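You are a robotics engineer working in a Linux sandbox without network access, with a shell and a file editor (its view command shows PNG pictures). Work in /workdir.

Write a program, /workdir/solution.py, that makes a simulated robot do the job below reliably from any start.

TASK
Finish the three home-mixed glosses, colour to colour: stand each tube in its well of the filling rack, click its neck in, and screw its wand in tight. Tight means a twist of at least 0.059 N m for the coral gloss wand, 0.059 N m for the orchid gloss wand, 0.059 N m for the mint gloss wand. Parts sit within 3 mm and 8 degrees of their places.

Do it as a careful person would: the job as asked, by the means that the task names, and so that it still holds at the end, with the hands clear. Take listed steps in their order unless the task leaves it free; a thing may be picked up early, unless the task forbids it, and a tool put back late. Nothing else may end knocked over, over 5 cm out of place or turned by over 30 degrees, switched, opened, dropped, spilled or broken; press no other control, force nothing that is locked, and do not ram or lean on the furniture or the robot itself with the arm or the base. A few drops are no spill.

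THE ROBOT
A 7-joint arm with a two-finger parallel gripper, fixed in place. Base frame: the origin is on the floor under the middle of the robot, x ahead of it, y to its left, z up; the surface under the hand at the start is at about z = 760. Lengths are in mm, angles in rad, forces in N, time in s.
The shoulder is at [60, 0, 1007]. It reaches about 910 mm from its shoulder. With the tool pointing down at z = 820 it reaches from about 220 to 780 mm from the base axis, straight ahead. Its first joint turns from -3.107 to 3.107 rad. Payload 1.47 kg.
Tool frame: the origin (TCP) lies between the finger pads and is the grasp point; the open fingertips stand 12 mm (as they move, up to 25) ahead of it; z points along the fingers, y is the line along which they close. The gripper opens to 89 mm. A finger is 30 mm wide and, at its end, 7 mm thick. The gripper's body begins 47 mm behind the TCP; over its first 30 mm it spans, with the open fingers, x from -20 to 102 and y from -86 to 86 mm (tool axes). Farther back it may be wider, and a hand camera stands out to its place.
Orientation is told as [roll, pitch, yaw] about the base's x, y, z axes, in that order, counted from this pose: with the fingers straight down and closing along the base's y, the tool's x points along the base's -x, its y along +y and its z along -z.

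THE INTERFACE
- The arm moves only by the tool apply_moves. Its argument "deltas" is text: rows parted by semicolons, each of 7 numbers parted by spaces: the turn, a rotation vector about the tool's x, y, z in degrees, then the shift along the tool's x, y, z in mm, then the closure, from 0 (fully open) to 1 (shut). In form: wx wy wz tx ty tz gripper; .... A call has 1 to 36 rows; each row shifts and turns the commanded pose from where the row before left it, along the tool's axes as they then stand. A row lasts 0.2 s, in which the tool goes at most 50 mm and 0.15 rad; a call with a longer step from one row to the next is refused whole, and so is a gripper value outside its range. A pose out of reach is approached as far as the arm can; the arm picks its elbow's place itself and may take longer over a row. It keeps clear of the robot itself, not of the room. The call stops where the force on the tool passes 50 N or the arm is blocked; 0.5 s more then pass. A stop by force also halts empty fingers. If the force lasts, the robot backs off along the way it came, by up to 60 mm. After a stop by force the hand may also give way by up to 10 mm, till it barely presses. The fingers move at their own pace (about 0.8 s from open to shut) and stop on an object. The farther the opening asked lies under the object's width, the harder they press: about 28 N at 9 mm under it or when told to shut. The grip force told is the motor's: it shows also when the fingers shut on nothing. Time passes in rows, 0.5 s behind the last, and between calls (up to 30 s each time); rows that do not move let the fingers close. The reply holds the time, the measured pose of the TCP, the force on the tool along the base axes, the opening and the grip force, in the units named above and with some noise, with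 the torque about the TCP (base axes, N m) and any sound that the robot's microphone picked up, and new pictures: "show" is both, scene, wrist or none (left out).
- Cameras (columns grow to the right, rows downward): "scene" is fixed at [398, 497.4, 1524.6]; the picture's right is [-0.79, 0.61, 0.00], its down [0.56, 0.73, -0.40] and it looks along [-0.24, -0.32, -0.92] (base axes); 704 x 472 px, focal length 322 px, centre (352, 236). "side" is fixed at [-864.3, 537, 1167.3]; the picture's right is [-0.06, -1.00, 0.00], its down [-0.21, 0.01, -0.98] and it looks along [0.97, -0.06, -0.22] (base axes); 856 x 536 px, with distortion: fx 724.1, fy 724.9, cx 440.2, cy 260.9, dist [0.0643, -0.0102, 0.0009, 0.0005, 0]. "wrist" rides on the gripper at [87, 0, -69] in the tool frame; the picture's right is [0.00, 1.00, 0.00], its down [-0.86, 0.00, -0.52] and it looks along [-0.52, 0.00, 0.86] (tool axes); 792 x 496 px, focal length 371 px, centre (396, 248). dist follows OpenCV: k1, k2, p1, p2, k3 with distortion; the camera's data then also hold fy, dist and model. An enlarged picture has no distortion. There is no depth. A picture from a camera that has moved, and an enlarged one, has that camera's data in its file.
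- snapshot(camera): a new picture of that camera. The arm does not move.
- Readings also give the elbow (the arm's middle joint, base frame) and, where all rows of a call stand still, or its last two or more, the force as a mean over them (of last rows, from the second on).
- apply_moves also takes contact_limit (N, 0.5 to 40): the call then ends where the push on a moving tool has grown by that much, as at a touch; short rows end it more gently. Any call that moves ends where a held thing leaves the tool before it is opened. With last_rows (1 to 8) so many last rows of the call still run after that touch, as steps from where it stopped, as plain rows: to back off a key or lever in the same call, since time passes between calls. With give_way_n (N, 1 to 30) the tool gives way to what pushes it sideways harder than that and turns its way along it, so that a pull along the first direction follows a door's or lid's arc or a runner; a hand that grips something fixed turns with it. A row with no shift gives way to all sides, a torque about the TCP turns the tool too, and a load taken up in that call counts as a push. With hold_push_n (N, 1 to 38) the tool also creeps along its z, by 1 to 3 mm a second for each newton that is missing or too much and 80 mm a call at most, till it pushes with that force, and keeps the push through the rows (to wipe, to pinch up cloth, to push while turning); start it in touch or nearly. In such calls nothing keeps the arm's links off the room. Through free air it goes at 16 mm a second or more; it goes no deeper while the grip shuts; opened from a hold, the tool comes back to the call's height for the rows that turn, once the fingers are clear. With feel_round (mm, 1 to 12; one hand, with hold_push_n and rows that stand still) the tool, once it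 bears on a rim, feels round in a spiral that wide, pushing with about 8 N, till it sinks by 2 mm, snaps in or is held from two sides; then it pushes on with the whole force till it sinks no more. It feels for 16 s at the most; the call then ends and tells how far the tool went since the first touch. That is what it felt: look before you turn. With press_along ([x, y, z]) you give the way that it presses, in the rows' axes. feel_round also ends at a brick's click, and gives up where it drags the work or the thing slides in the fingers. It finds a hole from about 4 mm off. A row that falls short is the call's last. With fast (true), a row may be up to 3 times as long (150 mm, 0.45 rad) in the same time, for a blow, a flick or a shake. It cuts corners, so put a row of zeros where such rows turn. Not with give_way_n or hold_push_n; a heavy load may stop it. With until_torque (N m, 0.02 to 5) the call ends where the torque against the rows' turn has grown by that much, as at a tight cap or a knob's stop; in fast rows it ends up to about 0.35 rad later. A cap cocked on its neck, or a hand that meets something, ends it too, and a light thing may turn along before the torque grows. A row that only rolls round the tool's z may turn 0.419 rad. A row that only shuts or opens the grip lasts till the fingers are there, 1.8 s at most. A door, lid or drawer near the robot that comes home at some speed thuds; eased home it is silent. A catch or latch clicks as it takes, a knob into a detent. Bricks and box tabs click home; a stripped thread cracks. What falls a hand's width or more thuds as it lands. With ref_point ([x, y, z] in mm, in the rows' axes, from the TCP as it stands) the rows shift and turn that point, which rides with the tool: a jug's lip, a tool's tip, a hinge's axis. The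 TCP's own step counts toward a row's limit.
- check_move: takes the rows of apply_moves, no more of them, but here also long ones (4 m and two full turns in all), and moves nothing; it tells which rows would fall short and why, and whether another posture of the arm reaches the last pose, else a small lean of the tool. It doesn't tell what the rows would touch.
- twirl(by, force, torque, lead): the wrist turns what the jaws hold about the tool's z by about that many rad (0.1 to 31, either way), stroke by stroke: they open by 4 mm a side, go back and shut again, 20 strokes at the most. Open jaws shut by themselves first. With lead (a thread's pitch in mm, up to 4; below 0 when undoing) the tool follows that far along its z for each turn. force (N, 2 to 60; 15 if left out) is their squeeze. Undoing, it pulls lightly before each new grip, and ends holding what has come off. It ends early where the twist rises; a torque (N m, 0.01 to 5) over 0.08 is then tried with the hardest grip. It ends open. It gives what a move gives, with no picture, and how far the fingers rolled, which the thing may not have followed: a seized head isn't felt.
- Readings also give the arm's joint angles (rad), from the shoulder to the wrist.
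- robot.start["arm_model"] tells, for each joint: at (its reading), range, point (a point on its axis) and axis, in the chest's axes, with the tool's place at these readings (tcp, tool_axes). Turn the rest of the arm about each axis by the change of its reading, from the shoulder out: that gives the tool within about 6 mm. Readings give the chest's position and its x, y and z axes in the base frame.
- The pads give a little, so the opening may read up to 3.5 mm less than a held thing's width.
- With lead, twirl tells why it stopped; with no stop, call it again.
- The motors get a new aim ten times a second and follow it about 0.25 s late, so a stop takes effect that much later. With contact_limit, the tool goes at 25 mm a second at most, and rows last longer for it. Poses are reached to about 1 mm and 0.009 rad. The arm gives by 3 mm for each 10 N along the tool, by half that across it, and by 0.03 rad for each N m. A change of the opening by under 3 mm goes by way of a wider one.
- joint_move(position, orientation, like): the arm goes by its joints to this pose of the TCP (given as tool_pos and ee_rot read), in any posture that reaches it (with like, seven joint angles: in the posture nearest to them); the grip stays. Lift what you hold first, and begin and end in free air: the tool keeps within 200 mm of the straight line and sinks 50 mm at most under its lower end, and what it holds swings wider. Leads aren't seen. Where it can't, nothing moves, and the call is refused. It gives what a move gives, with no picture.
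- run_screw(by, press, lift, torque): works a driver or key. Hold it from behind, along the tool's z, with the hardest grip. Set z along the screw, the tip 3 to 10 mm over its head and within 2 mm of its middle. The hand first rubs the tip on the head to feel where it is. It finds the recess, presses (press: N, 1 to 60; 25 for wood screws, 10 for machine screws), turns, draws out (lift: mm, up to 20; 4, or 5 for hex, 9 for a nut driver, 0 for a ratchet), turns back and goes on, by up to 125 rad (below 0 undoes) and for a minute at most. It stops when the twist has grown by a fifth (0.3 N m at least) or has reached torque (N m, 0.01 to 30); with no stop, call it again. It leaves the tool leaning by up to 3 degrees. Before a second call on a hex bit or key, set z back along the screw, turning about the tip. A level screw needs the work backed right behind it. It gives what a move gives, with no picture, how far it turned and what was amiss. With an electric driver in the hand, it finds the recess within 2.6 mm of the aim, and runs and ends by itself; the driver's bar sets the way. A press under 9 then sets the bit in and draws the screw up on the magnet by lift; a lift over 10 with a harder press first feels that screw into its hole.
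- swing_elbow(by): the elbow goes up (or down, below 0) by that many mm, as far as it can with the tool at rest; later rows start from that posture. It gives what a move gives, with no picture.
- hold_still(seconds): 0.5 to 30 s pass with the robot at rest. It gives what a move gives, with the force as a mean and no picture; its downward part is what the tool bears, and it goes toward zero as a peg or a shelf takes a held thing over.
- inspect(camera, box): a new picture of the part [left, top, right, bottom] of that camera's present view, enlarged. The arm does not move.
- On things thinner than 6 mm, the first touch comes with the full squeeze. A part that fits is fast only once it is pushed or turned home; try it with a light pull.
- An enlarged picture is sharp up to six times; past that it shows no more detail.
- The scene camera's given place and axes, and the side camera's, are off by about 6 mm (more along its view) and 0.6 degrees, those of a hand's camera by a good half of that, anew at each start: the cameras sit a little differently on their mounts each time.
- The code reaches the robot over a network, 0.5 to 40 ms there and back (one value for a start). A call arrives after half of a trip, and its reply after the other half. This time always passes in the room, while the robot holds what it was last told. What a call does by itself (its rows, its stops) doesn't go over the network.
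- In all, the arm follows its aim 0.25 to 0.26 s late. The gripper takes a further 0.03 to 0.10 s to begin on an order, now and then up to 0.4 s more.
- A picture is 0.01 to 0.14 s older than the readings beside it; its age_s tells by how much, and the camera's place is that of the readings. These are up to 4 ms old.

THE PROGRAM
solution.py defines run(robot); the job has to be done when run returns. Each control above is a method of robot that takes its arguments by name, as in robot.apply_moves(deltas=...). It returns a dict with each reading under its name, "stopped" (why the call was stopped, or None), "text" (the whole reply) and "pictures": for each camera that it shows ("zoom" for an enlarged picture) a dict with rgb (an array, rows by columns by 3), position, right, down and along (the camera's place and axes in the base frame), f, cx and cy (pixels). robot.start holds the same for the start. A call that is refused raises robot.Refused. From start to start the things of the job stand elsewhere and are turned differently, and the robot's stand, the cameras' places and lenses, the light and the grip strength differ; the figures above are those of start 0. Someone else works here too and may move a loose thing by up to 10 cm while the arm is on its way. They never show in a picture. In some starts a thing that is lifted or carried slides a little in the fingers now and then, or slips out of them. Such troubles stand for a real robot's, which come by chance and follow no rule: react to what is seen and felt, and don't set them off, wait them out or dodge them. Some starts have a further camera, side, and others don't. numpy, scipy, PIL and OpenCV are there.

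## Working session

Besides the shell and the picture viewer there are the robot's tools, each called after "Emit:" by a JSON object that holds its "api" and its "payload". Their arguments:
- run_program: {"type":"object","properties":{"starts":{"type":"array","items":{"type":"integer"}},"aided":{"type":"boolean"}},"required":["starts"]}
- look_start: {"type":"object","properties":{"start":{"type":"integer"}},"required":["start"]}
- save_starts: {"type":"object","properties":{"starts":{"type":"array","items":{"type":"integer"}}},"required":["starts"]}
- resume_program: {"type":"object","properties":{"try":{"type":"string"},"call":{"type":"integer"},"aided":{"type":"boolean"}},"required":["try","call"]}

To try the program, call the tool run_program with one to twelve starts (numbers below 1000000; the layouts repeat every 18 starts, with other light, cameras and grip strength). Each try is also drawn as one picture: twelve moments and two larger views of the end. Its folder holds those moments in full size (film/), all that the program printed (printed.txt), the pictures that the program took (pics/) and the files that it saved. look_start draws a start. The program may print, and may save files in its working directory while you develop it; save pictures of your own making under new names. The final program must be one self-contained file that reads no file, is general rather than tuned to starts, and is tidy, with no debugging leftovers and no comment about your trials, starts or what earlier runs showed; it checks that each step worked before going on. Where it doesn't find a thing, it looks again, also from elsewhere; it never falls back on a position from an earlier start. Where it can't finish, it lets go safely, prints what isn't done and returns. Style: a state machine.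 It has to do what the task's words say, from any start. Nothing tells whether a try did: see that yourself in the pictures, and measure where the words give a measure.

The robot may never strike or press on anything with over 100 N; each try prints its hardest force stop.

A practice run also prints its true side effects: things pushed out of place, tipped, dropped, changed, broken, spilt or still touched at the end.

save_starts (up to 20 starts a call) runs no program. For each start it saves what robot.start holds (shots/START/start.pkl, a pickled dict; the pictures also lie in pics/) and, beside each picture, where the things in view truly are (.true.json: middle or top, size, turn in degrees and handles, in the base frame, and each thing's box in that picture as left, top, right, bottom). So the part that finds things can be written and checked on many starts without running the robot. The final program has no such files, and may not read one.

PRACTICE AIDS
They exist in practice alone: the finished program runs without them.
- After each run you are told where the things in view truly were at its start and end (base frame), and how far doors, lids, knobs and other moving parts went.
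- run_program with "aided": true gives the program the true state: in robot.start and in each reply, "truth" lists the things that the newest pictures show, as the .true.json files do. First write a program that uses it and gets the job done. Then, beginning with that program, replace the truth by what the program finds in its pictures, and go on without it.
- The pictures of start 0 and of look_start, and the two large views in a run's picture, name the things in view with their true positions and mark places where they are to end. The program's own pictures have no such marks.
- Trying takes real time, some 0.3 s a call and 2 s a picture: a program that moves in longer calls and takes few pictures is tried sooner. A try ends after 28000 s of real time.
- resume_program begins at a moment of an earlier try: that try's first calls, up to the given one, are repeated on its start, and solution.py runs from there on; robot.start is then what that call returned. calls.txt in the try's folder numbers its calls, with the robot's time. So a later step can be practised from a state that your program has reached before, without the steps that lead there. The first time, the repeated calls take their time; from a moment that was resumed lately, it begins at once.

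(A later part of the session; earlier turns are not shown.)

Emit:
{"api": "run_program", "payload": {"starts": [197,198,199,200,201,202], "aided": false}}

```text
start 197: the program ran to its end; ended at 680 s after 439 calls; force stops 0; side effects: none; picture: runs/028_start197/film.png
truly, at the start (base frame, mm): coral gloss tube middle [275.0, 527.0, 795.0], turned -30.0 degrees; orchid gloss tube middle [324.0, 499.0, 795.0], turned -30.0 degrees; mint gloss tube middle [227.0, 556.0, 795.0], turned -30.0 degrees; coral gloss neck middle [295.0, 451.0, 782.0], turned -30.0 degrees; coral gloss wand middle [560.0, 198.0, 815.0], turned -28.0 degrees; orchid gloss neck middle [199.0, 507.0, 782.0], turned -30.0 degrees; orchid gloss wand middle [657.0, 143.0, 815.0], turned -28.0 degrees; mint gloss neck middle [247.0, 479.0, 782.0], turned -30.0 degrees; mint gloss wand middle [609.0, 171.0, 815.0], turned -28.0 degrees; wand block middle [609.0, 170.0, 791.0], turned -30.0 degrees; filling rack middle [428.0, 357.0, 777.0], turned -45.0 degrees
truly, at the end (base frame, mm): coral gloss tube middle [390.0, 407.0, 797.0], turned -48.0 degrees; orchid gloss tube middle [434.0, 364.0, 797.0], turned -48.0 degrees; mint gloss tube middle [478.0, 320.0, 797.0], turned -48.0 degrees; coral gloss neck middle [390.0, 407.0, 832.0], turned -50.0 degrees; coral gloss wand middle [390.0, 407.0, 831.0], turned -30.0 degrees; orchid gloss neck middle [434.0, 364.0, 832.0], turned -49.0 degrees; orchid gloss wand middle [434.0, 364.0, 831.0], turned -48.0 degrees; mint gloss neck middle [478.0, 320.0, 832.0], turned -50.0 degrees; mint gloss wand middle [478.0, 320.0, 831.0], turned -38.0 degrees; filling rack middle [428.0, 357.0, 777.0], turned -45.0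 degrees; nude lip gloss middle [632.0, 328.0, 767.0], turned -129.0 degrees; wand block middle [609.0, 171.0, 791.0], turned -30.0 degrees; nude lip gloss wand middle [647.0, 316.0, 767.0], turned -129.0 degrees; slim cherry lipstick middle [612.0, 477.0, 766.0], turned 23.0 degrees; clear lip gloss middle [676.0, 391.0, 767.0], turned -139.0 degrees; coral lip gloss wand middle [694.0, 393.0, 767.0], turned 41.0 degrees
All three glosses are finished.

start 198: the program ran to its end; ended at 676 s after 446 calls; force stops 0; side effects: none; picture: runs/028_start198/film.png
truly, at the start (base frame, mm): coral gloss tube middle [126.0, 585.0, 795.0], turned -19.0 degrees; orchid gloss tube middle [179.0, 567.0, 795.0], turned -19.0 degrees; mint gloss tube middle [73.0, 603.0, 795.0], turned -19.0 degrees; coral gloss neck middle [161.0, 514.0, 782.0], turned -19.0 degrees; coral gloss wand middle [453.0, 295.0, 815.0], turned -38.0 degrees; orchid gloss neck middle [55.0, 550.0, 782.0], turned -19.0 degrees; orchid gloss wand middle [540.0, 224.0, 815.0], turned -38.0 degrees; mint gloss neck middle [108.0, 532.0, 782.0], turned -19.0 degrees; mint gloss wand middle [497.0, 259.0, 815.0], turned -38.0 degrees; filling rack middle [322.0, 393.0, 777.0], turned -45.0 degrees; wand block middle [497.0, 259.0, 791.0], turned -39.0 degrees; nude lip gloss middle [526.0, 364.0, 767.0], turned -129.0 degrees; tube board middle [117.0, 558.0, 768.0], turned -19.0 degrees; nude lip gloss wand middle [541.0, 352.0, 767.0], turned -129.0 degrees; slim cherry lipstick middle [506.0, 513.0, 766.0], turned 23.0 degrees; clear lip gloss middle [570.0, 426.0, 767.0], turned -139.0 degrees
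truly, at the end (base frame, mm): coral gloss tube middle [284.0, 443.0, 797.0], turned -47.0 degrees; orchid gloss tube middle [328.0, 399.0, 797.0], turned -48.0 degrees; mint gloss tube middle [372.0, 355.0, 797.0], turned -48.0 degrees; coral gloss neck middle [284.0, 443.0, 832.0], turned -48.0 degrees; coral gloss wand middle [284.0, 443.0, 831.0], turned -32.0 degrees; orchid gloss neck middle [328.0, 399.0, 832.0], turned -50.0 degrees; orchid gloss wand middle [328.0, 399.0, 831.0], turned -33.0 degrees; mint gloss neck middle [372.0, 355.0, 832.0], turned -49.0 degrees; mint gloss wand middle [372.0, 355.0, 831.0], turned -48.0 degrees; filling rack middle [322.0, 393.0, 777.0], turned -45.0 degrees; wand block middle [496.0, 259.0, 791.0], turned -39.0 degrees; nude lip gloss middle [526.0, 364.0, 767.0], turned -129.0 degrees; nude lip gloss wand middle [541.0, 352.0, 767.0], turned -129.0 degrees; slim cherry lipstick middle [506.0, 513.0, 766.0], turned 23.0 degrees; clear lip gloss middle [570.0, 426.0, 767.0], turned -139.0 degrees; coral lip gloss wand middle [588.0, 428.0, 767.0], turned 41.0 degrees
All three glosses are finished.

start 199: the program ran to its end; ended at 688 s after 439 calls; force stops 0; side effects: none; picture: runs/028_start199/film.png
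truly, at the start (base frame, mm): coral gloss tube middle [145.0, 667.0, 795.0], turned -45.0 degrees; orchid gloss tube middle [185.0, 628.0, 795.0], turned -45.0 degrees; mint gloss tube middle [105.0, 707.0, 795.0], turned -45.0 degrees; coral gloss neck middle [146.0, 588.0, 782.0], turned -45.0 degrees; coral gloss wand middle [477.0, 330.0, 815.0], turned -57.0 degrees; orchid gloss neck middle [66.0, 667.0, 782.0], turned -45.0 degrees; orchid gloss wand middle [536.0, 234.0, 815.0], turned -57.0 degrees; mint gloss neck middle [106.0, 627.0, 782.0], turned -45.0 degrees; mint gloss wand middle [507.0, 282.0, 815.0], turned -57.0 degrees; filling rack middle [322.0, 463.0, 777.0], turned -45.0 degrees; tube board middle [126.0, 647.0, 768.0], turned -45.0 degrees; wand block middle [507.0, 282.0, 791.0], turned -58.0 degrees; nude lip gloss middle [526.0, 434.0, 767.0], turned -129.0 degrees; peach mini lip gloss middle [337.0, 709.0, 767.0], turned 6.0 degrees; pink mini lip gloss middle [352.0, 711.0, 766.0], turned 6.0 degrees; slim cherry lipstick middle [506.0, 583.0, 766.0], turned 23.0 degrees
truly, at the end (base frame, mm): coral gloss tube middle [284.0, 513.0, 797.0], turned -48.0 degrees; orchid gloss tube middle [328.0, 470.0, 797.0], turned -48.0 degrees; mint gloss tube middle [372.0, 426.0, 797.0], turned -48.0 degrees; coral gloss neck middle [284.0, 513.0, 832.0], turned -49.0 degrees; coral gloss wand middle [284.0, 513.0, 831.0], turned -19.0 degrees; orchid gloss neck middle [328.0, 470.0, 832.0], turned -50.0 degrees; orchid gloss wand middle [328.0, 470.0, 831.0], turned -33.0 degrees; mint gloss neck middle [372.0, 426.0, 832.0], turned -49.0 degrees; mint gloss wand middle [372.0, 426.0, 831.0], turned -33.0 degrees; filling rack middle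 [322.0, 463.0, 777.0], turned -45.0 degrees; nude lip gloss middle [526.0, 434.0, 767.0], turned -129.0 degrees; wand block middle [507.0, 282.0, 791.0], turned -58.0 degrees; nude lip gloss wand middle [541.0, 422.0, 767.0], turned -129.0 degrees; slim cherry lipstick middle [506.0, 583.0, 766.0], turned 23.0 degrees; clear lip gloss middle [570.0, 497.0, 767.0], turned -139.0 degrees; coral lip gloss wand middle [588.0, 499.0, 767.0], turned 41.0 degrees
All three glosses are finished.

start 200: the program ran to its end; ended at 687 s after 441 calls; force stops 0; side effects: none; picture: runs/028_start200/film.png
truly, at the start (base frame, mm): coral gloss tube middle [305.0, 525.0, 795.0], turned -45.0 degrees; orchid gloss tube middle [344.0, 485.0, 795.0], turned -45.0 degrees; mint gloss tube middle [265.0, 565.0, 795.0], turned -45.0 degrees; coral gloss neck middle [305.0, 446.0, 782.0], turned -45.0 degrees; coral gloss wand middle [678.0, 223.0, 815.0], turned -69.0 degrees; orchid gloss neck middle [226.0, 525.0, 782.0], turned -45.0 degrees; orchid gloss wand middle [716.0, 117.0, 815.0], turned -69.0 degrees; mint gloss neck middle [265.0, 485.0, 782.0], turned -45.0 degrees; mint gloss wand middle [697.0, 170.0, 815.0], turned -69.0 degrees; filling rack middle [498.0, 357.0, 777.0], turned -45.0 degrees; wand block middle [697.0, 170.0, 791.0], turned -71.0 degrees; nude lip gloss middle [703.0, 328.0, 767.0], turned -129.0 degrees
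truly, at the end (base frame, mm): coral gloss tube middle [461.0, 407.0, 797.0], turned -48.0 degrees; orchid gloss tube middle [505.0, 364.0, 797.0], turned -47.0 degrees; mint gloss tube middle [549.0, 320.0, 797.0], turned -48.0 degrees; coral gloss neck middle [461.0, 407.0, 832.0], turned -50.0 degrees; coral gloss wand middle [461.0, 407.0, 831.0], turned -50.0 degrees; orchid gloss neck middle [505.0, 364.0, 832.0], turned -49.0 degrees; orchid gloss wand middle [505.0, 364.0, 831.0], turned -47.0 degrees; mint gloss neck middle [549.0, 320.0, 832.0], turned -50.0 degrees; mint gloss wand middle [549.0, 320.0, 831.0], turned -64.0 degrees; filling rack middle [498.0, 357.0, 777.0], turned -45.0 degrees; nude lip gloss middle [703.0, 328.0, 767.0], turned -129.0 degrees; wand block middle [697.0, 170.0, 791.0], turned -71.0 degrees; nude lip gloss wand middle [718.0, 316.0, 767.0], turned -129.0 degrees; slim cherry lipstick middle [683.0, 477.0, 766.0], turned 23.0 degrees; clear lip gloss middle [747.0, 391.0, 767.0], turned -139.0 degrees; coral lip gloss wand middle [765.0, 393.0, 767.0], turned 41.0 degrees
All three glosses are finished.

start 201: the program ran to its end; ended at 674 s after 440 calls; force stops 0; side effects: none; picture: runs/028_start201/film.png
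truly, at the start (base frame, mm): coral gloss tube middle [294.0, 567.0, 795.0], turned -28.0 degrees; orchid gloss tube middle [343.0, 541.0, 795.0], turned -28.0 degrees; mint gloss tube middle [244.0, 593.0, 795.0], turned -28.0 degrees; coral gloss neck middle [317.0, 491.0, 782.0], turned -28.0 degrees; coral gloss wand middle [559.0, 247.0, 815.0], turned -38.0 degrees; orchid gloss neck middle [218.0, 543.0, 782.0], turned -28.0 degrees; orchid gloss wand middle [646.0, 177.0, 815.0], turned -38.0 degrees; mint gloss neck middle [268.0, 517.0, 782.0], turned -28.0 degrees; mint gloss wand middle [602.0, 212.0, 815.0], turned -38.0 degrees; wand block middle [602.0, 212.0, 791.0], turned -39.0 degrees
truly, at the end (base frame, mm): coral gloss tube middle [426.0, 443.0, 797.0], turned -48.0 degrees; orchid gloss tube middle [470.0, 399.0, 797.0], turned -48.0 degrees; mint gloss tube middle [513.0, 355.0, 797.0], turned -48.0 degrees; coral gloss neck middle [426.0, 443.0, 832.0], turned -49.0 degrees; coral gloss wand middle [426.0, 443.0, 831.0], turned -47.0 degrees; orchid gloss neck middle [470.0, 399.0, 832.0], turned -49.0 degrees; orchid gloss wand middle [470.0, 399.0, 831.0], turned -48.0 degrees; mint gloss neck middle [513.0, 355.0, 832.0], turned -49.0 degrees; mint gloss wand middle [513.0, 355.0, 831.0], turned -48.0 degrees; filling rack middle [463.0, 392.0, 777.0], turned -45.0 degrees; wand block middle [602.0, 212.0, 791.0], turned -39.0 degrees; nude lip gloss middle [668.0, 363.0, 767.0], turned -129.0 degrees; nude lip gloss wand middle [683.0, 351.0, 767.0], turned -129.0 degrees; slim cherry lipstick middle [648.0, 512.0, 766.0], turned 23.0 degrees; clear lip gloss middle [711.0, 426.0, 767.0], turned -139.0 degrees; coral lip gloss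 wand middle [730.0, 428.0, 767.0], turned 41.0 degrees
All three glosses are finished.

start 202: the program ran to its end; ended at 682 s after 438 calls; force stops 0; side effects: none; picture: runs/028_start202/film.png
truly, at the start (base frame, mm): coral gloss tube middle [190.0, 571.0, 795.0], turned -43.0 degrees; orchid gloss tube middle [231.0, 533.0, 795.0], turned -43.0 degrees; mint gloss tube middle [149.0, 609.0, 795.0], turned -43.0 degrees; coral gloss neck middle [193.0, 492.0, 782.0], turned -43.0 degrees; coral gloss wand middle [512.0, 237.0, 815.0], turned -51.0 degrees; orchid gloss neck middle [111.0, 569.0, 782.0], turned -43.0 degrees; orchid gloss wand middle [581.0, 149.0, 815.0], turned -51.0 degrees; mint gloss neck middle [152.0, 530.0, 782.0], turned -43.0 degrees; mint gloss wand middle [547.0, 193.0, 815.0], turned -51.0 degrees; filling rack middle [392.0, 392.0, 777.0], turned -45.0 degrees; wand block middle [547.0, 193.0, 791.0], turned -52.0 degrees; nude lip gloss middle [597.0, 363.0, 767.0], turned -129.0 degrees; nude lip gloss wand middle [612.0, 351.0, 767.0], turned -129.0 degrees; slim cherry lipstick middle [577.0, 512.0, 766.0], turned 23.0 degrees; clear lip gloss middle [641.0, 426.0, 767.0], turned -139.0 degrees; slim cherry lipstick cap middle [558.0, 556.0, 766.0], turned 23.0 degrees
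truly, at the end (base frame, mm): coral gloss tube middle [355.0, 443.0, 797.0], turned -48.0 degrees; orchid gloss tube middle [399.0, 399.0, 797.0], turned -47.0 degrees; mint gloss tube middle [443.0, 355.0, 797.0], turned -48.0 degrees; coral gloss neck middle [355.0, 443.0, 832.0], turned -49.0 degrees; coral gloss wand middle [355.0, 443.0, 831.0], turned -33.0 degrees; orchid gloss neck middle [399.0, 399.0, 832.0], turned -47.0 degrees; orchid gloss wand middle [399.0, 399.0, 831.0], turned -47.0 degrees; mint gloss neck middle [443.0, 355.0, 832.0], turned -50.0 degrees; mint gloss wand middle [443.0, 355.0, 831.0], turned -49.0 degrees; filling rack middle [393.0, 392.0, 777.0], turned -45.0 degrees; nude lip gloss middle [597.0, 363.0, 767.0], turned -129.0 degrees; wand block middle [547.0, 192.0, 791.0], turned -52.0 degrees; nude lip gloss wand middle [612.0, 351.0, 767.0], turned -129.0 degrees; slim cherry lipstick middle [577.0, 512.0, 766.0], turned 23.0 degrees; clear lip gloss middle [641.0, 426.0, 767.0], turned -139.0 degrees; coral lip gloss wand middle [659.0, 428.0, 767.0], turned 41.0 degrees
All three glosses are finished.
```

Emit:
{"api": "run_program", "payload": {"starts": [203,204,205,206,207,208,209,210,211,212,213,214], "aided": false}}

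```text
start 203: the program ran to its end; ended at 671 s after 437 calls; force stops 0; side effects: none; picture: runs/029_start203/film.png
truly, at the start (base frame, mm): coral gloss tube middle [321.0, 548.0, 795.0], turned -56.0 degrees; orchid gloss tube middle [353.0, 502.0, 795.0], turned -56.0 degrees; mint gloss tube middle [290.0, 595.0, 795.0], turned -56.0 degrees; coral gloss neck middle [306.0, 470.0, 782.0], turned -56.0 degrees; coral gloss wand middle [557.0, 244.0, 815.0], turned -41.0 degrees; orchid gloss neck middle [243.0, 563.0, 782.0], turned -56.0 degrees; orchid gloss wand middle [640.0, 169.0, 815.0], turned -41.0 degrees; mint gloss neck middle [275.0, 517.0, 782.0], turned -56.0 degrees; mint gloss wand middle [599.0, 206.0, 815.0], turned -41.0 degrees; filling rack middle [463.0, 393.0, 777.0], turned -45.0 degrees; wand block middle [599.0, 206.0, 791.0], turned -42.0 degrees; tube board middle [298.0, 532.0, 768.0], turned -56.0 degrees; nude lip gloss middle [668.0, 364.0, 767.0], turned -129.0 degrees; nude lip gloss wand middle [682.0, 352.0, 767.0], turned -129.0 degrees
truly, at the end (base frame, mm): coral gloss tube middle [426.0, 443.0, 797.0], turned -48.0 degrees; orchid gloss tube middle [469.0, 399.0, 797.0], turned -48.0 degrees; mint gloss tube middle [513.0, 355.0, 797.0], turned -48.0 degrees; coral gloss neck middle [426.0, 443.0, 832.0], turned -49.0 degrees; coral gloss wand middle [426.0, 443.0, 831.0], turned -49.0 degrees; orchid gloss neck middle [469.0, 399.0, 832.0], turned -48.0 degrees; orchid gloss wand middle [469.0, 399.0, 831.0], turned -47.0 degrees; mint gloss neck middle [513.0, 355.0, 832.0], turned -49.0 degrees; mint gloss wand middle [513.0, 355.0, 831.0], turned -48.0 degrees; filling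 rack middle [463.0, 393.0, 777.0], turned -45.0 degrees; wand block middle [598.0, 206.0, 791.0], turned -42.0 degrees; nude lip gloss middle [668.0, 364.0, 767.0], turned -129.0 degrees; nude lip gloss wand middle [682.0, 352.0, 767.0], turned -129.0 degrees; slim cherry lipstick middle [647.0, 513.0, 766.0], turned 23.0 degrees; clear lip gloss middle [711.0, 427.0, 767.0], turned -139.0 degrees; coral lip gloss wand middle [730.0, 428.0, 767.0], turned 41.0 degrees
All three glosses are finished.

start 204: the program ran to its end; ended at 690 s after 453 calls; force stops 0; side effects: none; picture: runs/029_start204/film.png
truly, at the start (base frame, mm): coral gloss tube middle [259.0, 601.0, 795.0], turned -74.0 degrees; orchid gloss tube middle [274.0, 548.0, 795.0], turned -74.0 degrees; mint gloss tube middle [243.0, 655.0, 795.0], turned -74.0 degrees; coral gloss neck middle [220.0, 532.0, 782.0], turned -74.0 degrees; coral gloss wand middle [551.0, 278.0, 815.0], turned -49.0 degrees; orchid gloss neck middle [189.0, 640.0, 782.0], turned -74.0 degrees; orchid gloss wand middle [623.0, 191.0, 815.0], turned -49.0 degrees; mint gloss neck middle [205.0, 586.0, 782.0], turned -74.0 degrees; mint gloss wand middle [587.0, 235.0, 815.0], turned -49.0 degrees; wand block middle [587.0, 234.0, 791.0], turned -50.0 degrees; filling rack middle [428.0, 428.0, 777.0], turned -45.0 degrees; nude lip gloss middle [632.0, 399.0, 767.0], turned -129.0 degrees; nude lip gloss wand middle [647.0, 387.0, 767.0], turned -129.0 degrees; clear lip gloss middle [676.0, 462.0, 767.0], turned -139.0 degrees; clear lip gloss wand middle [689.0, 447.0, 767.0], turned -139.0 degrees; coral lip gloss middle [707.0, 449.0, 767.0], turned 41.0 degrees
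truly, at the end (base frame, mm): coral gloss tube middle [390.0, 478.0, 797.0], turned -48.0 degrees; orchid gloss tube middle [434.0, 434.0, 797.0], turned -48.0 degrees; mint gloss tube middle [478.0, 390.0, 797.0], turned -48.0 degrees; coral gloss neck middle [390.0, 478.0, 832.0], turned -49.0 degrees; coral gloss wand middle [390.0, 478.0, 831.0], turned -32.0 degrees; orchid gloss neck middle [434.0, 434.0, 832.0], turned -50.0 degrees; orchid gloss wand middle [434.0, 434.0, 831.0], turned -49.0 degrees; mint gloss neck middle [478.0, 390.0, 832.0], turned -49.0 degrees; mint gloss wand middle [478.0, 390.0, 831.0], turned -48.0 degrees; filling rack middle [428.0, 428.0, 777.0], turned -45.0 degrees; nude lip gloss middle [632.0, 399.0, 767.0], turned -129.0 degrees; wand block middle [587.0, 234.0, 791.0], turned -50.0 degrees; nude lip gloss wand middle [647.0, 387.0, 767.0], turned -129.0 degrees; slim cherry lipstick middle [612.0, 548.0, 766.0], turned 23.0 degrees; clear lip gloss middle [676.0, 462.0, 767.0], turned -139.0 degrees; coral lip gloss wand middle [694.0, 463.0, 767.0], turned 41.0 degrees
All three glosses are finished.

start 205: the program ran to its end; ended at 684 s after 440 calls; force stops 0; side effects: none; picture: runs/029_start205/film.png
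truly, at the start (base frame, mm): coral gloss tube middle [213.0, 561.0, 795.0], turned -32.0 degrees; orchid gloss tube middle [261.0, 531.0, 795.0], turned -32.0 degrees; mint gloss tube middle [165.0, 590.0, 795.0], turned -32.0 degrees; coral gloss neck middle [231.0, 484.0, 782.0], turned -32.0 degrees; coral gloss wand middle [536.0, 236.0, 815.0], turned -42.0 degrees; orchid gloss neck middle [136.0, 543.0, 782.0], turned -32.0 degrees; orchid gloss wand middle [618.0, 159.0, 815.0], turned -42.0 degrees; mint gloss neck middle [184.0, 513.0, 782.0], turned -32.0 degrees; mint gloss wand middle [577.0, 197.0, 815.0], turned -42.0 degrees; wand block middle [577.0, 197.0, 791.0], turned -43.0 degrees; filling rack middle [392.0, 393.0, 777.0], turned -45.0 degrees
truly, at the end (base frame, mm): coral gloss tube middle [355.0, 443.0, 797.0], turned -48.0 degrees; orchid gloss tube middle [399.0, 399.0, 797.0], turned -48.0 degrees; mint gloss tube middle [443.0, 355.0, 797.0], turned -48.0 degrees; coral gloss neck middle [355.0, 443.0, 832.0], turned -49.0 degrees; coral gloss wand middle [355.0, 443.0, 831.0], turned -33.0 degrees; orchid gloss neck middle [399.0, 399.0, 832.0], turned -49.0 degrees; orchid gloss wand middle [399.0, 399.0, 831.0], turned -48.0 degrees; mint gloss neck middle [443.0, 355.0, 832.0], turned -49.0 degrees; mint gloss wand middle [443.0, 355.0, 831.0], turned -48.0 degrees; filling rack middle [392.0, 393.0, 777.0], turned -45.0 degrees; nude lip gloss middle [597.0, 364.0, 767.0], turned -129.0 degrees; wand block middle [577.0, 197.0, 791.0], turned -43.0 degrees; nude lip gloss wand middle [612.0, 352.0, 767.0], turned -129.0 degrees; slim cherry lipstick middle [577.0, 513.0, 766.0], turned 23.0 degrees; clear lip gloss middle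 [641.0, 426.0, 767.0], turned -139.0 degrees; coral lip gloss wand middle [659.0, 428.0, 767.0], turned 41.0 degrees
All three glosses are finished.

start 206: the program ran to its end; ended at 693 s after 438 calls; force stops 0; side effects: none; picture: runs/029_start206/film.png
truly, at the start (base frame, mm): coral gloss tube middle [286.0, 651.0, 795.0], turned -51.0 degrees; orchid gloss tube middle [322.0, 608.0, 795.0], turned -51.0 degrees; mint gloss tube middle [251.0, 694.0, 795.0], turned -51.0 degrees; coral gloss neck middle [279.0, 572.0, 782.0], turned -51.0 degrees; coral gloss wand middle [605.0, 294.0, 815.0], turned -29.0 degrees; orchid gloss neck middle [207.0, 659.0, 782.0], turned -51.0 degrees; orchid gloss wand middle [702.0, 238.0, 815.0], turned -29.0 degrees; mint gloss neck middle [243.0, 615.0, 782.0], turned -51.0 degrees; mint gloss wand middle [653.0, 266.0, 815.0], turned -29.0 degrees; filling rack middle [463.0, 463.0, 777.0], turned -45.0 degrees; wand block middle [653.0, 266.0, 791.0], turned -30.0 degrees; nude lip gloss middle [668.0, 434.0, 767.0], turned -129.0 degrees
truly, at the end (base frame, mm): coral gloss tube middle [426.0, 514.0, 797.0], turned -48.0 degrees; orchid gloss tube middle [469.0, 470.0, 797.0], turned -48.0 degrees; mint gloss tube middle [513.0, 426.0, 797.0], turned -48.0 degrees; coral gloss neck middle [426.0, 514.0, 832.0], turned -49.0 degrees; coral gloss wand middle [426.0, 514.0, 831.0], turned -32.0 degrees; orchid gloss neck middle [469.0, 470.0, 832.0], turned -49.0 degrees; orchid gloss wand middle [469.0, 470.0, 831.0], turned -48.0 degrees; mint gloss neck middle [513.0, 426.0, 832.0], turned -50.0 degrees; mint gloss wand middle [513.0, 426.0, 831.0], turned -49.0 degrees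; filling rack middle [463.0, 463.0, 777.0], turned -45.0 degrees; nude lip gloss middle [668.0, 434.0, 767.0], turned -129.0 degrees; wand block middle [653.0, 266.0, 791.0], turned -30.0 degrees; nude lip gloss wand middle [682.0, 422.0, 767.0], turned -129.0 degrees; slim cherry lipstick middle [647.0, 583.0, 766.0], turned 23.0 degrees; clear lip gloss middle [711.0, 497.0, 767.0], turned -139.0 degrees; coral lip gloss wand middle [730.0, 499.0, 767.0], turned 41.0 degrees
All three glosses are finished.

start 207: the program ran to its end; ended at 684 s after 442 calls; force stops 0; side effects: none; picture: runs/029_start207/film.png
truly, at the start (base frame, mm): coral gloss tube middle [278.0, 453.0, 795.0], turned -63.0 degrees; orchid gloss tube middle [304.0, 403.0, 795.0], turned -63.0 degrees; mint gloss tube middle [252.0, 503.0, 795.0], turned -63.0 degrees; coral gloss neck middle [254.0, 378.0, 782.0], turned -63.0 degrees; coral gloss wand middle [546.0, 121.0, 815.0], turned -18.0 degrees; orchid gloss neck middle [203.0, 477.0, 782.0], turned -63.0 degrees; orchid gloss wand middle [651.0, 84.0, 815.0], turned -18.0 degrees; mint gloss neck middle [228.0, 427.0, 782.0], turned -63.0 degrees; mint gloss wand middle [599.0, 102.0, 815.0], turned -18.0 degrees; tube board middle [253.0, 440.0, 768.0], turned -63.0 degrees; swatch tile middle [230.0, 732.0, 763.0], turned -42.0 degrees; peach mini lip gloss middle [443.0, 533.0, 767.0], turned 6.0 degrees; peach mini lip gloss wand middle [442.0, 548.0, 767.0], turned 6.0 degrees; pink mini lip gloss middle [458.0, 534.0, 766.0], turned 6.0 degrees; pink mini lip gloss wand middle [457.0, 546.0, 766.0], turned 6.0 degrees; filling rack middle [428.0, 286.0, 777.0], turned -45.0 degrees
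truly, at the end (base frame, mm): coral gloss tube middle [390.0, 337.0, 797.0], turned -48.0 degrees; orchid gloss tube middle [434.0, 293.0, 797.0], turned -48.0 degrees; mint gloss tube middle [478.0, 249.0, 797.0], turned -48.0 degrees; coral gloss neck middle [390.0, 337.0, 832.0], turned -48.0 degrees; coral gloss wand middle [390.0, 337.0, 831.0], turned -46.0 degrees; orchid gloss neck middle [434.0, 293.0, 832.0], turned -50.0 degrees; orchid gloss wand middle [434.0, 293.0, 831.0], turned -49.0 degrees; mint gloss neck middle [478.0, 249.0, 832.0], turned -49.0 degrees; mint gloss wand middle [478.0, 249.0, 831.0], turned -64.0 degrees; filling rack middle [428.0, 286.0, 777.0], turned -45.0 degrees; nude lip gloss middle [633.0, 257.0, 767.0], turned -129.0 degrees; wand block middle [598.0, 102.0, 791.0], turned -19.0 degrees; nude lip gloss wand middle [647.0, 245.0, 767.0], turned -129.0 degrees; slim cherry lipstick middle [612.0, 406.0, 766.0], turned 23.0 degrees; clear lip gloss middle [676.0, 320.0, 767.0], turned -139.0 degrees; coral lip gloss wand middle [694.0, 322.0, 767.0], turned 41.0 degrees
All three glosses are finished.

start 208: the program ran to its end; ended at 688 s after 443 calls; force stops 0; side effects: none; picture: runs/029_start208/film.png
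truly, at the start (base frame, mm): coral gloss tube middle [234.0, 546.0, 795.0], turned -28.0 degrees; orchid gloss tube middle [284.0, 520.0, 795.0], turned -28.0 degrees; mint gloss tube middle [185.0, 573.0, 795.0], turned -28.0 degrees; coral gloss neck middle [257.0, 471.0, 782.0], turned -28.0 degrees; coral gloss wand middle [542.0, 279.0, 815.0], turned -55.0 degrees; orchid gloss neck middle [158.0, 523.0, 782.0], turned -28.0 degrees; orchid gloss wand middle [605.0, 186.0, 815.0], turned -55.0 degrees; mint gloss neck middle [208.0, 497.0, 782.0], turned -28.0 degrees; mint gloss wand middle [574.0, 233.0, 815.0], turned -55.0 degrees; tube board middle [221.0, 522.0, 768.0], turned -28.0 degrees; filling rack middle [392.0, 392.0, 777.0], turned -45.0 degrees; peach mini lip gloss middle [408.0, 639.0, 767.0], turned 6.0 degrees; pink mini lip gloss middle [423.0, 640.0, 766.0], turned 6.0 degrees; peach mini lip gloss wand middle [406.0, 655.0, 767.0], turned 6.0 degrees; pink mini lip gloss wand middle [421.0, 652.0, 766.0], turned 6.0 degrees; dusty rose lip gloss middle [435.0, 652.0, 767.0], turned 5.0 degrees
truly, at the end (base frame, mm): coral gloss tube middle [355.0, 443.0, 797.0], turned -48.0 degrees; orchid gloss tube middle [399.0, 399.0, 797.0], turned -48.0 degrees; mint gloss tube middle [443.0, 355.0, 797.0], turned -48.0 degrees; coral gloss neck middle [355.0, 443.0, 832.0], turned -51.0 degrees; coral gloss wand middle [355.0, 443.0, 831.0], turned -36.0 degrees; orchid gloss neck middle [399.0, 399.0, 832.0], turned -49.0 degrees; orchid gloss wand middle [399.0, 399.0, 831.0], turned -47.0 degrees; mint gloss neck middle [443.0, 355.0, 832.0], turned -49.0 degrees; mint gloss wand middle [443.0, 355.0, 831.0], turned -48.0 degrees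; filling rack middle [392.0, 392.0, 777.0], turned -45.0 degrees; wand block middle [574.0, 233.0, 791.0], turned -57.0 degrees; nude lip gloss middle [597.0, 363.0, 767.0], turned -129.0 degrees; nude lip gloss wand middle [612.0, 351.0, 767.0], turned -129.0 degrees; slim cherry lipstick middle [577.0, 512.0, 766.0], turned 23.0 degrees; clear lip gloss middle [641.0, 426.0, 767.0], turned -139.0 degrees; coral lip gloss wand middle [659.0, 428.0, 767.0], turned 41.0 degrees
All three glosses are finished.

start 209: the program ran to its end; ended at 708 s after 472 calls; force stops 0; side effects: none; picture: runs/029_start209/film.png
truly, at the start (base frame, mm): coral gloss tube middle [306.0, 485.0, 795.0], turned -31.0 degrees; orchid gloss tube middle [354.0, 457.0, 795.0], turned -31.0 degrees; mint gloss tube middle [257.0, 514.0, 795.0], turned -31.0 degrees; coral gloss neck middle [325.0, 409.0, 782.0], turned -31.0 degrees; coral gloss wand middle [613.0, 214.0, 815.0], turned -54.0 degrees; orchid gloss neck middle [229.0, 466.0, 782.0], turned -31.0 degrees; orchid gloss wand middle [676.0, 121.0, 815.0], turned -54.0 degrees; mint gloss neck middle [277.0, 437.0, 782.0], turned -31.0 degrees; mint gloss wand middle [645.0, 168.0, 815.0], turned -54.0 degrees; filling rack middle [463.0, 322.0, 777.0], turned -45.0 degrees; wand block middle [645.0, 168.0, 791.0], turned -56.0 degrees
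truly, at the end (base frame, mm): coral gloss tube middle [425.0, 372.0, 797.0], turned -48.0 degrees; orchid gloss tube middle [469.0, 328.0, 797.0], turned -48.0 degrees; mint gloss tube middle [513.0, 284.0, 797.0], turned -48.0 degrees; coral gloss neck middle [425.0, 372.0, 832.0], turned -48.0 degrees; coral gloss wand middle [425.0, 372.0, 831.0], turned -42.0 degrees; orchid gloss neck middle [469.0, 328.0, 832.0], turned -49.0 degrees; orchid gloss wand middle [469.0, 328.0, 831.0], turned -48.0 degrees; mint gloss neck middle [513.0, 284.0, 832.0], turned -50.0 degrees; mint gloss wand middle [513.0, 284.0, 831.0], turned -63.0 degrees; filling rack middle [463.0, 322.0, 777.0], turned -45.0 degrees; wand block middle [645.0, 168.0, 791.0], turned -56.0 degrees; nude lip gloss middle [668.0, 293.0, 767.0], turned -129.0 degrees; nude lip gloss wand middle [682.0, 281.0, 767.0], turned -129.0 degrees; slim cherry lipstick middle [647.0, 442.0, 766.0], turned 23.0 degrees; clear lip gloss middle [711.0, 356.0, 767.0], turned -139.0 degrees; coral lip gloss wand middle [730.0, 357.0, 767.0], turned 41.0 degrees
All three glosses are finished.

start 210: the program ran to its end; ended at 739 s after 495 calls; force stops 0; side effects: none; picture: runs/029_start210/film.png
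truly, at the start (base frame, mm): coral gloss tube middle [313.0, 536.0, 795.0], turned -49.0 degrees; orchid gloss tube middle [350.0, 494.0, 795.0], turned -49.0 degrees; mint gloss tube middle [276.0, 578.0, 795.0], turned -49.0 degrees; coral gloss neck middle [307.0, 457.0, 782.0], turned -49.0 degrees; coral gloss wand middle [637.0, 262.0, 815.0], turned -49.0 degrees; orchid gloss neck middle [234.0, 541.0, 782.0], turned -49.0 degrees; orchid gloss wand middle [709.0, 175.0, 815.0], turned -49.0 degrees; mint gloss neck middle [271.0, 499.0, 782.0], turned -49.0 degrees; mint gloss wand middle [673.0, 219.0, 815.0], turned -49.0 degrees; tube board middle [292.0, 518.0, 768.0], turned -49.0 degrees; filling rack middle [463.0, 393.0, 777.0], turned -45.0 degrees
truly, at the end (base frame, mm): coral gloss tube middle [426.0, 443.0, 797.0], turned -48.0 degrees; orchid gloss tube middle [469.0, 399.0, 797.0], turned -48.0 degrees; mint gloss tube middle [513.0, 355.0, 797.0], turned -48.0 degrees; coral gloss neck middle [426.0, 443.0, 832.0], turned -50.0 degrees; coral gloss wand middle [426.0, 443.0, 831.0], turned -35.0 degrees; orchid gloss neck middle [469.0, 399.0, 832.0], turned -140.0 degrees; orchid gloss wand middle [469.0, 399.0, 831.0], turned -48.0 degrees; mint gloss neck middle [513.0, 355.0, 832.0], turned -49.0 degrees; mint gloss wand middle [513.0, 355.0, 831.0], turned -49.0 degrees; filling rack middle [463.0, 393.0, 777.0], turned -45.0 degrees; nude lip gloss middle [668.0, 364.0, 767.0], turned -129.0 degrees; wand block middle [673.0, 218.0, 791.0], turned -51.0 degrees; nude lip gloss wand middle [682.0, 352.0, 767.0], turned -129.0 degrees; slim cherry lipstick middle [647.0, 513.0, 766.0], turned 23.0 degrees; clear lip gloss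 middle [711.0, 427.0, 767.0], turned -139.0 degrees; coral lip gloss wand middle [730.0, 428.0, 767.0], turned 41.0 degrees
carry, the orchid neck: the move stopped short (stopped in row 13: the held thing left the tool; the commanded pose is now the measured one)
All three glosses are finished.

start 211: the program ran to its end; ended at 675 s after 441 calls; force stops 0; side effects: none; picture: runs/029_start211/film.png
truly, at the start (base frame, mm): coral gloss tube middle [357.0, 585.0, 795.0], turned -48.0 degrees; orchid gloss tube middle [395.0, 543.0, 795.0], turned -48.0 degrees; mint gloss tube middle [320.0, 626.0, 795.0], turned -48.0 degrees; coral gloss neck middle [354.0, 505.0, 782.0], turned -48.0 degrees; coral gloss wand middle [607.0, 315.0, 815.0], turned -43.0 degrees; orchid gloss neck middle [278.0, 588.0, 782.0], turned -48.0 degrees; orchid gloss wand middle [688.0, 236.0, 815.0], turned -43.0 degrees; mint gloss neck middle [316.0, 547.0, 782.0], turned -48.0 degrees; mint gloss wand middle [648.0, 275.0, 815.0], turned -43.0 degrees; filling rack middle [498.0, 428.0, 777.0], turned -45.0 degrees; wand block middle [647.0, 275.0, 791.0], turned -44.0 degrees; nude lip gloss middle [703.0, 399.0, 767.0], turned -129.0 degrees; tube board middle [337.0, 566.0, 768.0], turned -48.0 degrees; nude lip gloss wand middle [718.0, 387.0, 767.0], turned -129.0 degrees; clear lip gloss middle [747.0, 462.0, 767.0], turned -139.0 degrees; slim cherry lipstick middle [683.0, 548.0, 766.0], turned 23.0 degrees
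truly, at the end (base frame, mm): coral gloss tube middle [461.0, 478.0, 797.0], turned -48.0 degrees; orchid gloss tube middle [505.0, 434.0, 797.0], turned -48.0 degrees; mint gloss tube middle [549.0, 391.0, 797.0], turned -48.0 degrees; coral gloss neck middle [461.0, 478.0, 832.0], turned -48.0 degrees; coral gloss wand middle [461.0, 478.0, 831.0], turned -46.0 degrees; orchid gloss neck middle [505.0, 434.0, 832.0], turned -49.0 degrees; orchid gloss wand middle [505.0, 434.0, 831.0], turned -47.0 degrees; mint gloss neck middle [549.0, 391.0, 832.0], turned -49.0 degrees; mint gloss wand middle [549.0, 391.0, 831.0], turned -48.0 degrees; filling rack middle [498.0, 428.0, 777.0], turned -45.0 degrees; wand block middle [648.0, 275.0, 791.0], turned -44.0 degrees; nude lip gloss middle [703.0, 399.0, 767.0], turned -129.0 degrees; nude lip gloss wand middle [718.0, 387.0, 767.0], turned -129.0 degrees; slim cherry lipstick middle [683.0, 548.0, 766.0], turned 23.0 degrees; clear lip gloss middle [747.0, 462.0, 767.0], turned -139.0 degrees; coral lip gloss wand middle [765.0, 464.0, 767.0], turned 41.0 degrees
All three glosses are finished.

start 212: the program ran to its end; ended at 740 s after 502 calls; force stops 0; side effects: none; picture: runs/029_start212/film.png
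truly, at the start (base frame, mm): coral gloss tube middle [302.0, 658.0, 795.0], turned -38.0 degrees; orchid gloss tube middle [346.0, 624.0, 795.0], turned -38.0 degrees; mint gloss tube middle [257.0, 692.0, 795.0], turned -38.0 degrees; coral gloss neck middle [311.0, 579.0, 782.0], turned -38.0 degrees; coral gloss wand middle [598.0, 355.0, 815.0], turned -44.0 degrees; orchid gloss neck middle [223.0, 648.0, 782.0], turned -38.0 degrees; orchid gloss wand middle [677.0, 276.0, 815.0], turned -44.0 degrees; mint gloss neck middle [267.0, 614.0, 782.0], turned -38.0 degrees; mint gloss wand middle [637.0, 315.0, 815.0], turned -44.0 degrees; filling rack middle [463.0, 463.0, 777.0], turned -45.0 degrees; wand block middle [637.0, 315.0, 791.0], turned -45.0 degrees; tube board middle [284.0, 636.0, 768.0], turned -38.0 degrees; nude lip gloss middle [668.0, 434.0, 767.0], turned -129.0 degrees
truly, at the end (base frame, mm): coral gloss tube middle [426.0, 514.0, 797.0], turned -48.0 degrees; orchid gloss tube middle [469.0, 470.0, 797.0], turned -48.0 degrees; mint gloss tube middle [513.0, 426.0, 797.0], turned -48.0 degrees; coral gloss neck middle [426.0, 514.0, 832.0], turned -47.0 degrees; coral gloss wand middle [426.0, 514.0, 831.0], turned -31.0 degrees; orchid gloss neck middle [469.0, 470.0, 832.0], turned -49.0 degrees; orchid gloss wand middle [469.0, 470.0, 831.0], turned -47.0 degrees; mint gloss neck middle [513.0, 426.0, 832.0], turned -49.0 degrees; mint gloss wand middle [513.0, 426.0, 831.0], turned -48.0 degrees; filling rack middle [463.0, 463.0, 777.0], turned -45.0 degrees; wand block middle [638.0, 315.0, 791.0], turned -45.0 degrees; nude lip gloss middle [668.0, 434.0, 767.0], turned -129.0 degrees; nude lip gloss wand middle [682.0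, 422.0, 767.0], turned -129.0 degrees; slim cherry lipstick middle [647.0, 583.0, 766.0], turned 23.0 degrees; clear lip gloss middle [711.0, 497.0, 767.0], turned -139.0 degrees; coral lip gloss wand middle [730.0, 499.0, 767.0], turned 41.0 degrees
All three glosses are finished.

start 213: the program ran to its end; ended at 686 s after 449 calls; force stops 0; side effects: none; picture: runs/029_start213/film.png
truly, at the start (base frame, mm): coral gloss tube middle [226.0, 546.0, 795.0], turned -31.0 degrees; orchid gloss tube middle [274.0, 517.0, 795.0], turned -31.0 degrees; mint gloss tube middle [179.0, 575.0, 795.0], turned -31.0 degrees; coral gloss neck middle [245.0, 469.0, 782.0], turned -31.0 degrees; coral gloss wand middle [519.0, 260.0, 815.0], turned -26.0 degrees; orchid gloss neck middle [149.0, 528.0, 782.0], turned -31.0 degrees; orchid gloss wand middle [619.0, 210.0, 815.0], turned -26.0 degrees; mint gloss neck middle [197.0, 498.0, 782.0], turned -31.0 degrees; mint gloss wand middle [569.0, 235.0, 815.0], turned -26.0 degrees; tube board middle [212.0, 522.0, 768.0], turned -31.0 degrees; filling rack middle [392.0, 393.0, 777.0], turned -45.0 degrees
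truly, at the end (base frame, mm): coral gloss tube middle [355.0, 443.0, 797.0], turned -48.0 degrees; orchid gloss tube middle [399.0, 399.0, 797.0], turned -48.0 degrees; mint gloss tube middle [443.0, 355.0, 797.0], turned -48.0 degrees; coral gloss neck middle [355.0, 443.0, 832.0], turned -50.0 degrees; coral gloss wand middle [355.0, 443.0, 831.0], turned -34.0 degrees; orchid gloss neck middle [399.0, 399.0, 832.0], turned -49.0 degrees; orchid gloss wand middle [399.0, 399.0, 831.0], turned -48.0 degrees; mint gloss neck middle [443.0, 355.0, 832.0], turned -50.0 degrees; mint gloss wand middle [443.0, 355.0, 831.0], turned -48.0 degrees; filling rack middle [392.0, 393.0, 777.0], turned -45.0 degrees; wand block middle [568.0, 235.0, 791.0], turned -26.0 degrees; nude lip gloss middle [597.0, 364.0, 767.0], turned -129.0 degrees; nude lip gloss wand middle [612.0, 352.0, 767.0], turned -129.0 degrees; slim cherry lipstick middle [577.0, 513.0, 766.0], turned 23.0 degrees; clear lip gloss middle [641.0, 426.0, 767.0], turned -139.0 degrees; coral lip gloss wand middle [659.0, 428.0, 767.0], turned 41.0 degrees
All three glosses are finished.

start 214: the program ran to its end; ended at 744 s after 500 calls; force stops 0; side effects: none; picture: runs/029_start214/film.png
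truly, at the start (base frame, mm): coral gloss tube middle [303.0, 606.0, 795.0], turned -40.0 degrees; orchid gloss tube middle [346.0, 571.0, 795.0], turned -40.0 degrees; mint gloss tube middle [260.0, 642.0, 795.0], turned -40.0 degrees; coral gloss neck middle [310.0, 527.0, 782.0], turned -40.0 degrees; coral gloss wand middle [588.0, 279.0, 815.0], turned -38.0 degrees; orchid gloss neck middle [224.0, 599.0, 782.0], turned -40.0 degrees; orchid gloss wand middle [674.0, 208.0, 815.0], turned -38.0 degrees; mint gloss neck middle [267.0, 563.0, 782.0], turned -40.0 degrees; mint gloss wand middle [631.0, 244.0, 815.0], turned -38.0 degrees; tube board middle [285.0, 585.0, 768.0], turned -40.0 degrees; filling rack middle [498.0, 428.0, 777.0], turned -45.0 degrees
truly, at the end (base frame, mm): coral gloss tube middle [461.0, 478.0, 797.0], turned -48.0 degrees; orchid gloss tube middle [505.0, 434.0, 797.0], turned -48.0 degrees; mint gloss tube middle [549.0, 390.0, 797.0], turned -48.0 degrees; coral gloss neck middle [461.0, 478.0, 832.0], turned -48.0 degrees; coral gloss wand middle [461.0, 478.0, 831.0], turned -47.0 degrees; orchid gloss neck middle [505.0, 434.0, 832.0], turned -49.0 degrees; orchid gloss wand middle [505.0, 434.0, 831.0], turned -48.0 degrees; mint gloss neck middle [549.0, 390.0, 832.0], turned -49.0 degrees; mint gloss wand middle [549.0, 390.0, 831.0], turned -48.0 degrees; filling rack middle [498.0, 428.0, 777.0], turned -45.0 degrees; wand block middle [631.0, 244.0, 791.0], turned -40.0 degrees; nude lip gloss middle [703.0, 399.0, 767.0], turned -129.0 degrees; nude lip gloss wand middle [718.0, 387.0, 767.0], turned -129.0 degrees; slim cherry lipstick middle [683.0, 548.0, 766.0], turned 23.0 degrees; clear lip gloss middle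 [747.0, 462.0, 767.0], turned -139.0 degrees; coral lip gloss wand middle [765.0, 464.0, 767.0], turned 41.0 degrees
All three glosses are finished.
```

```bash
cd /workdir && cmp solution.py bak/sol_028.py && echo same && python3 -m py_compile solution.py && grep -nE "truth|open\(|pickle|imwrite|\.save\(" solution.py; ls runs | tail -20
```

```text
same
027_start192
027_start2
028_start197
028_start198
028_start199
028_start200
028_start201
028_start202
029_start203
029_start204
029_start205
029_start206
029_start207
029_start208
029_start209
029_start210
029_start211
029_start212
029_start213
029_start214
```

View /workdir/runs/029_start210/film.png

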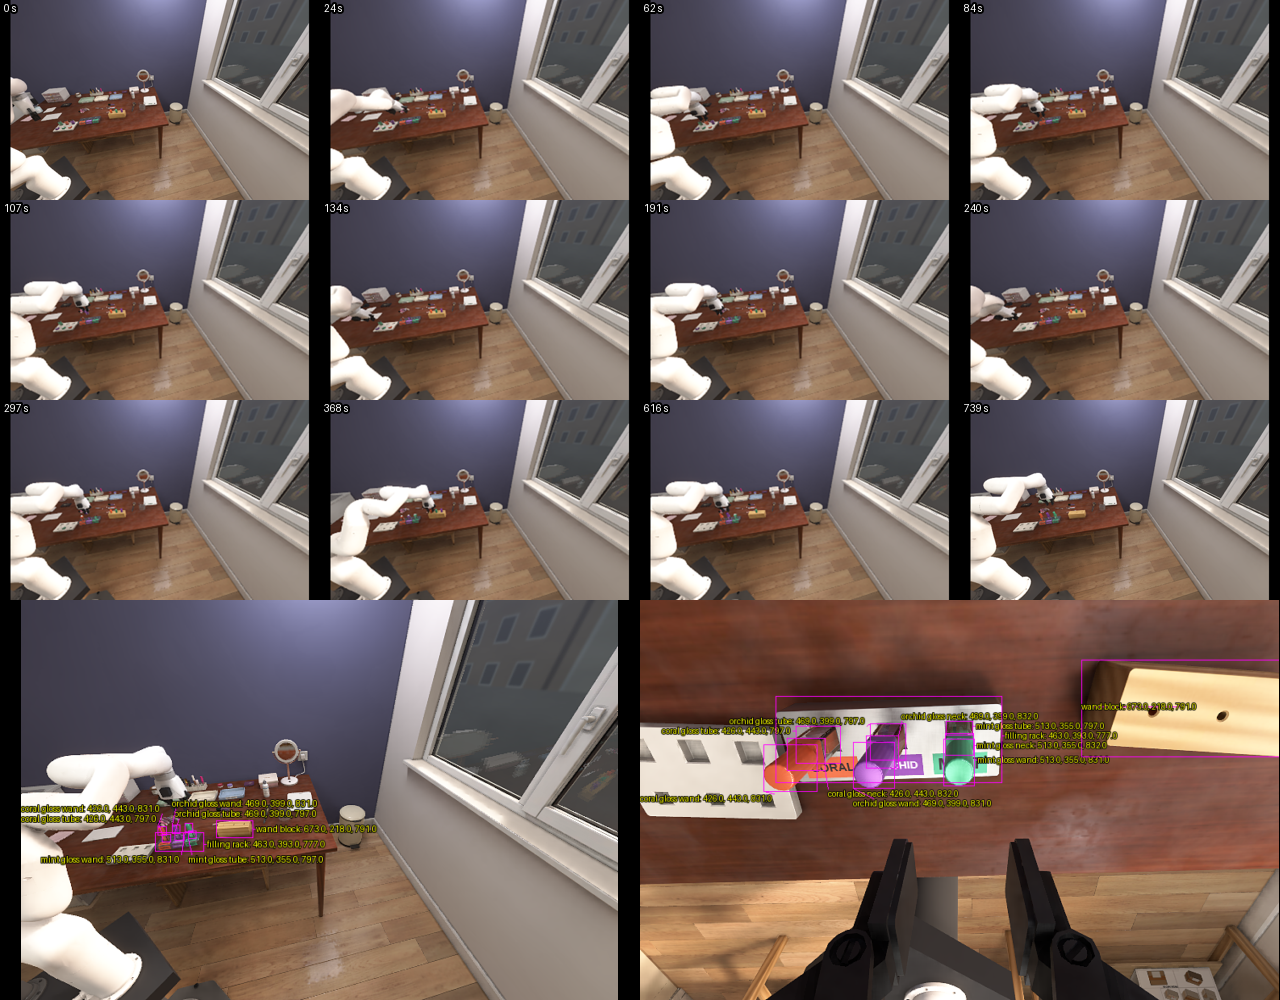

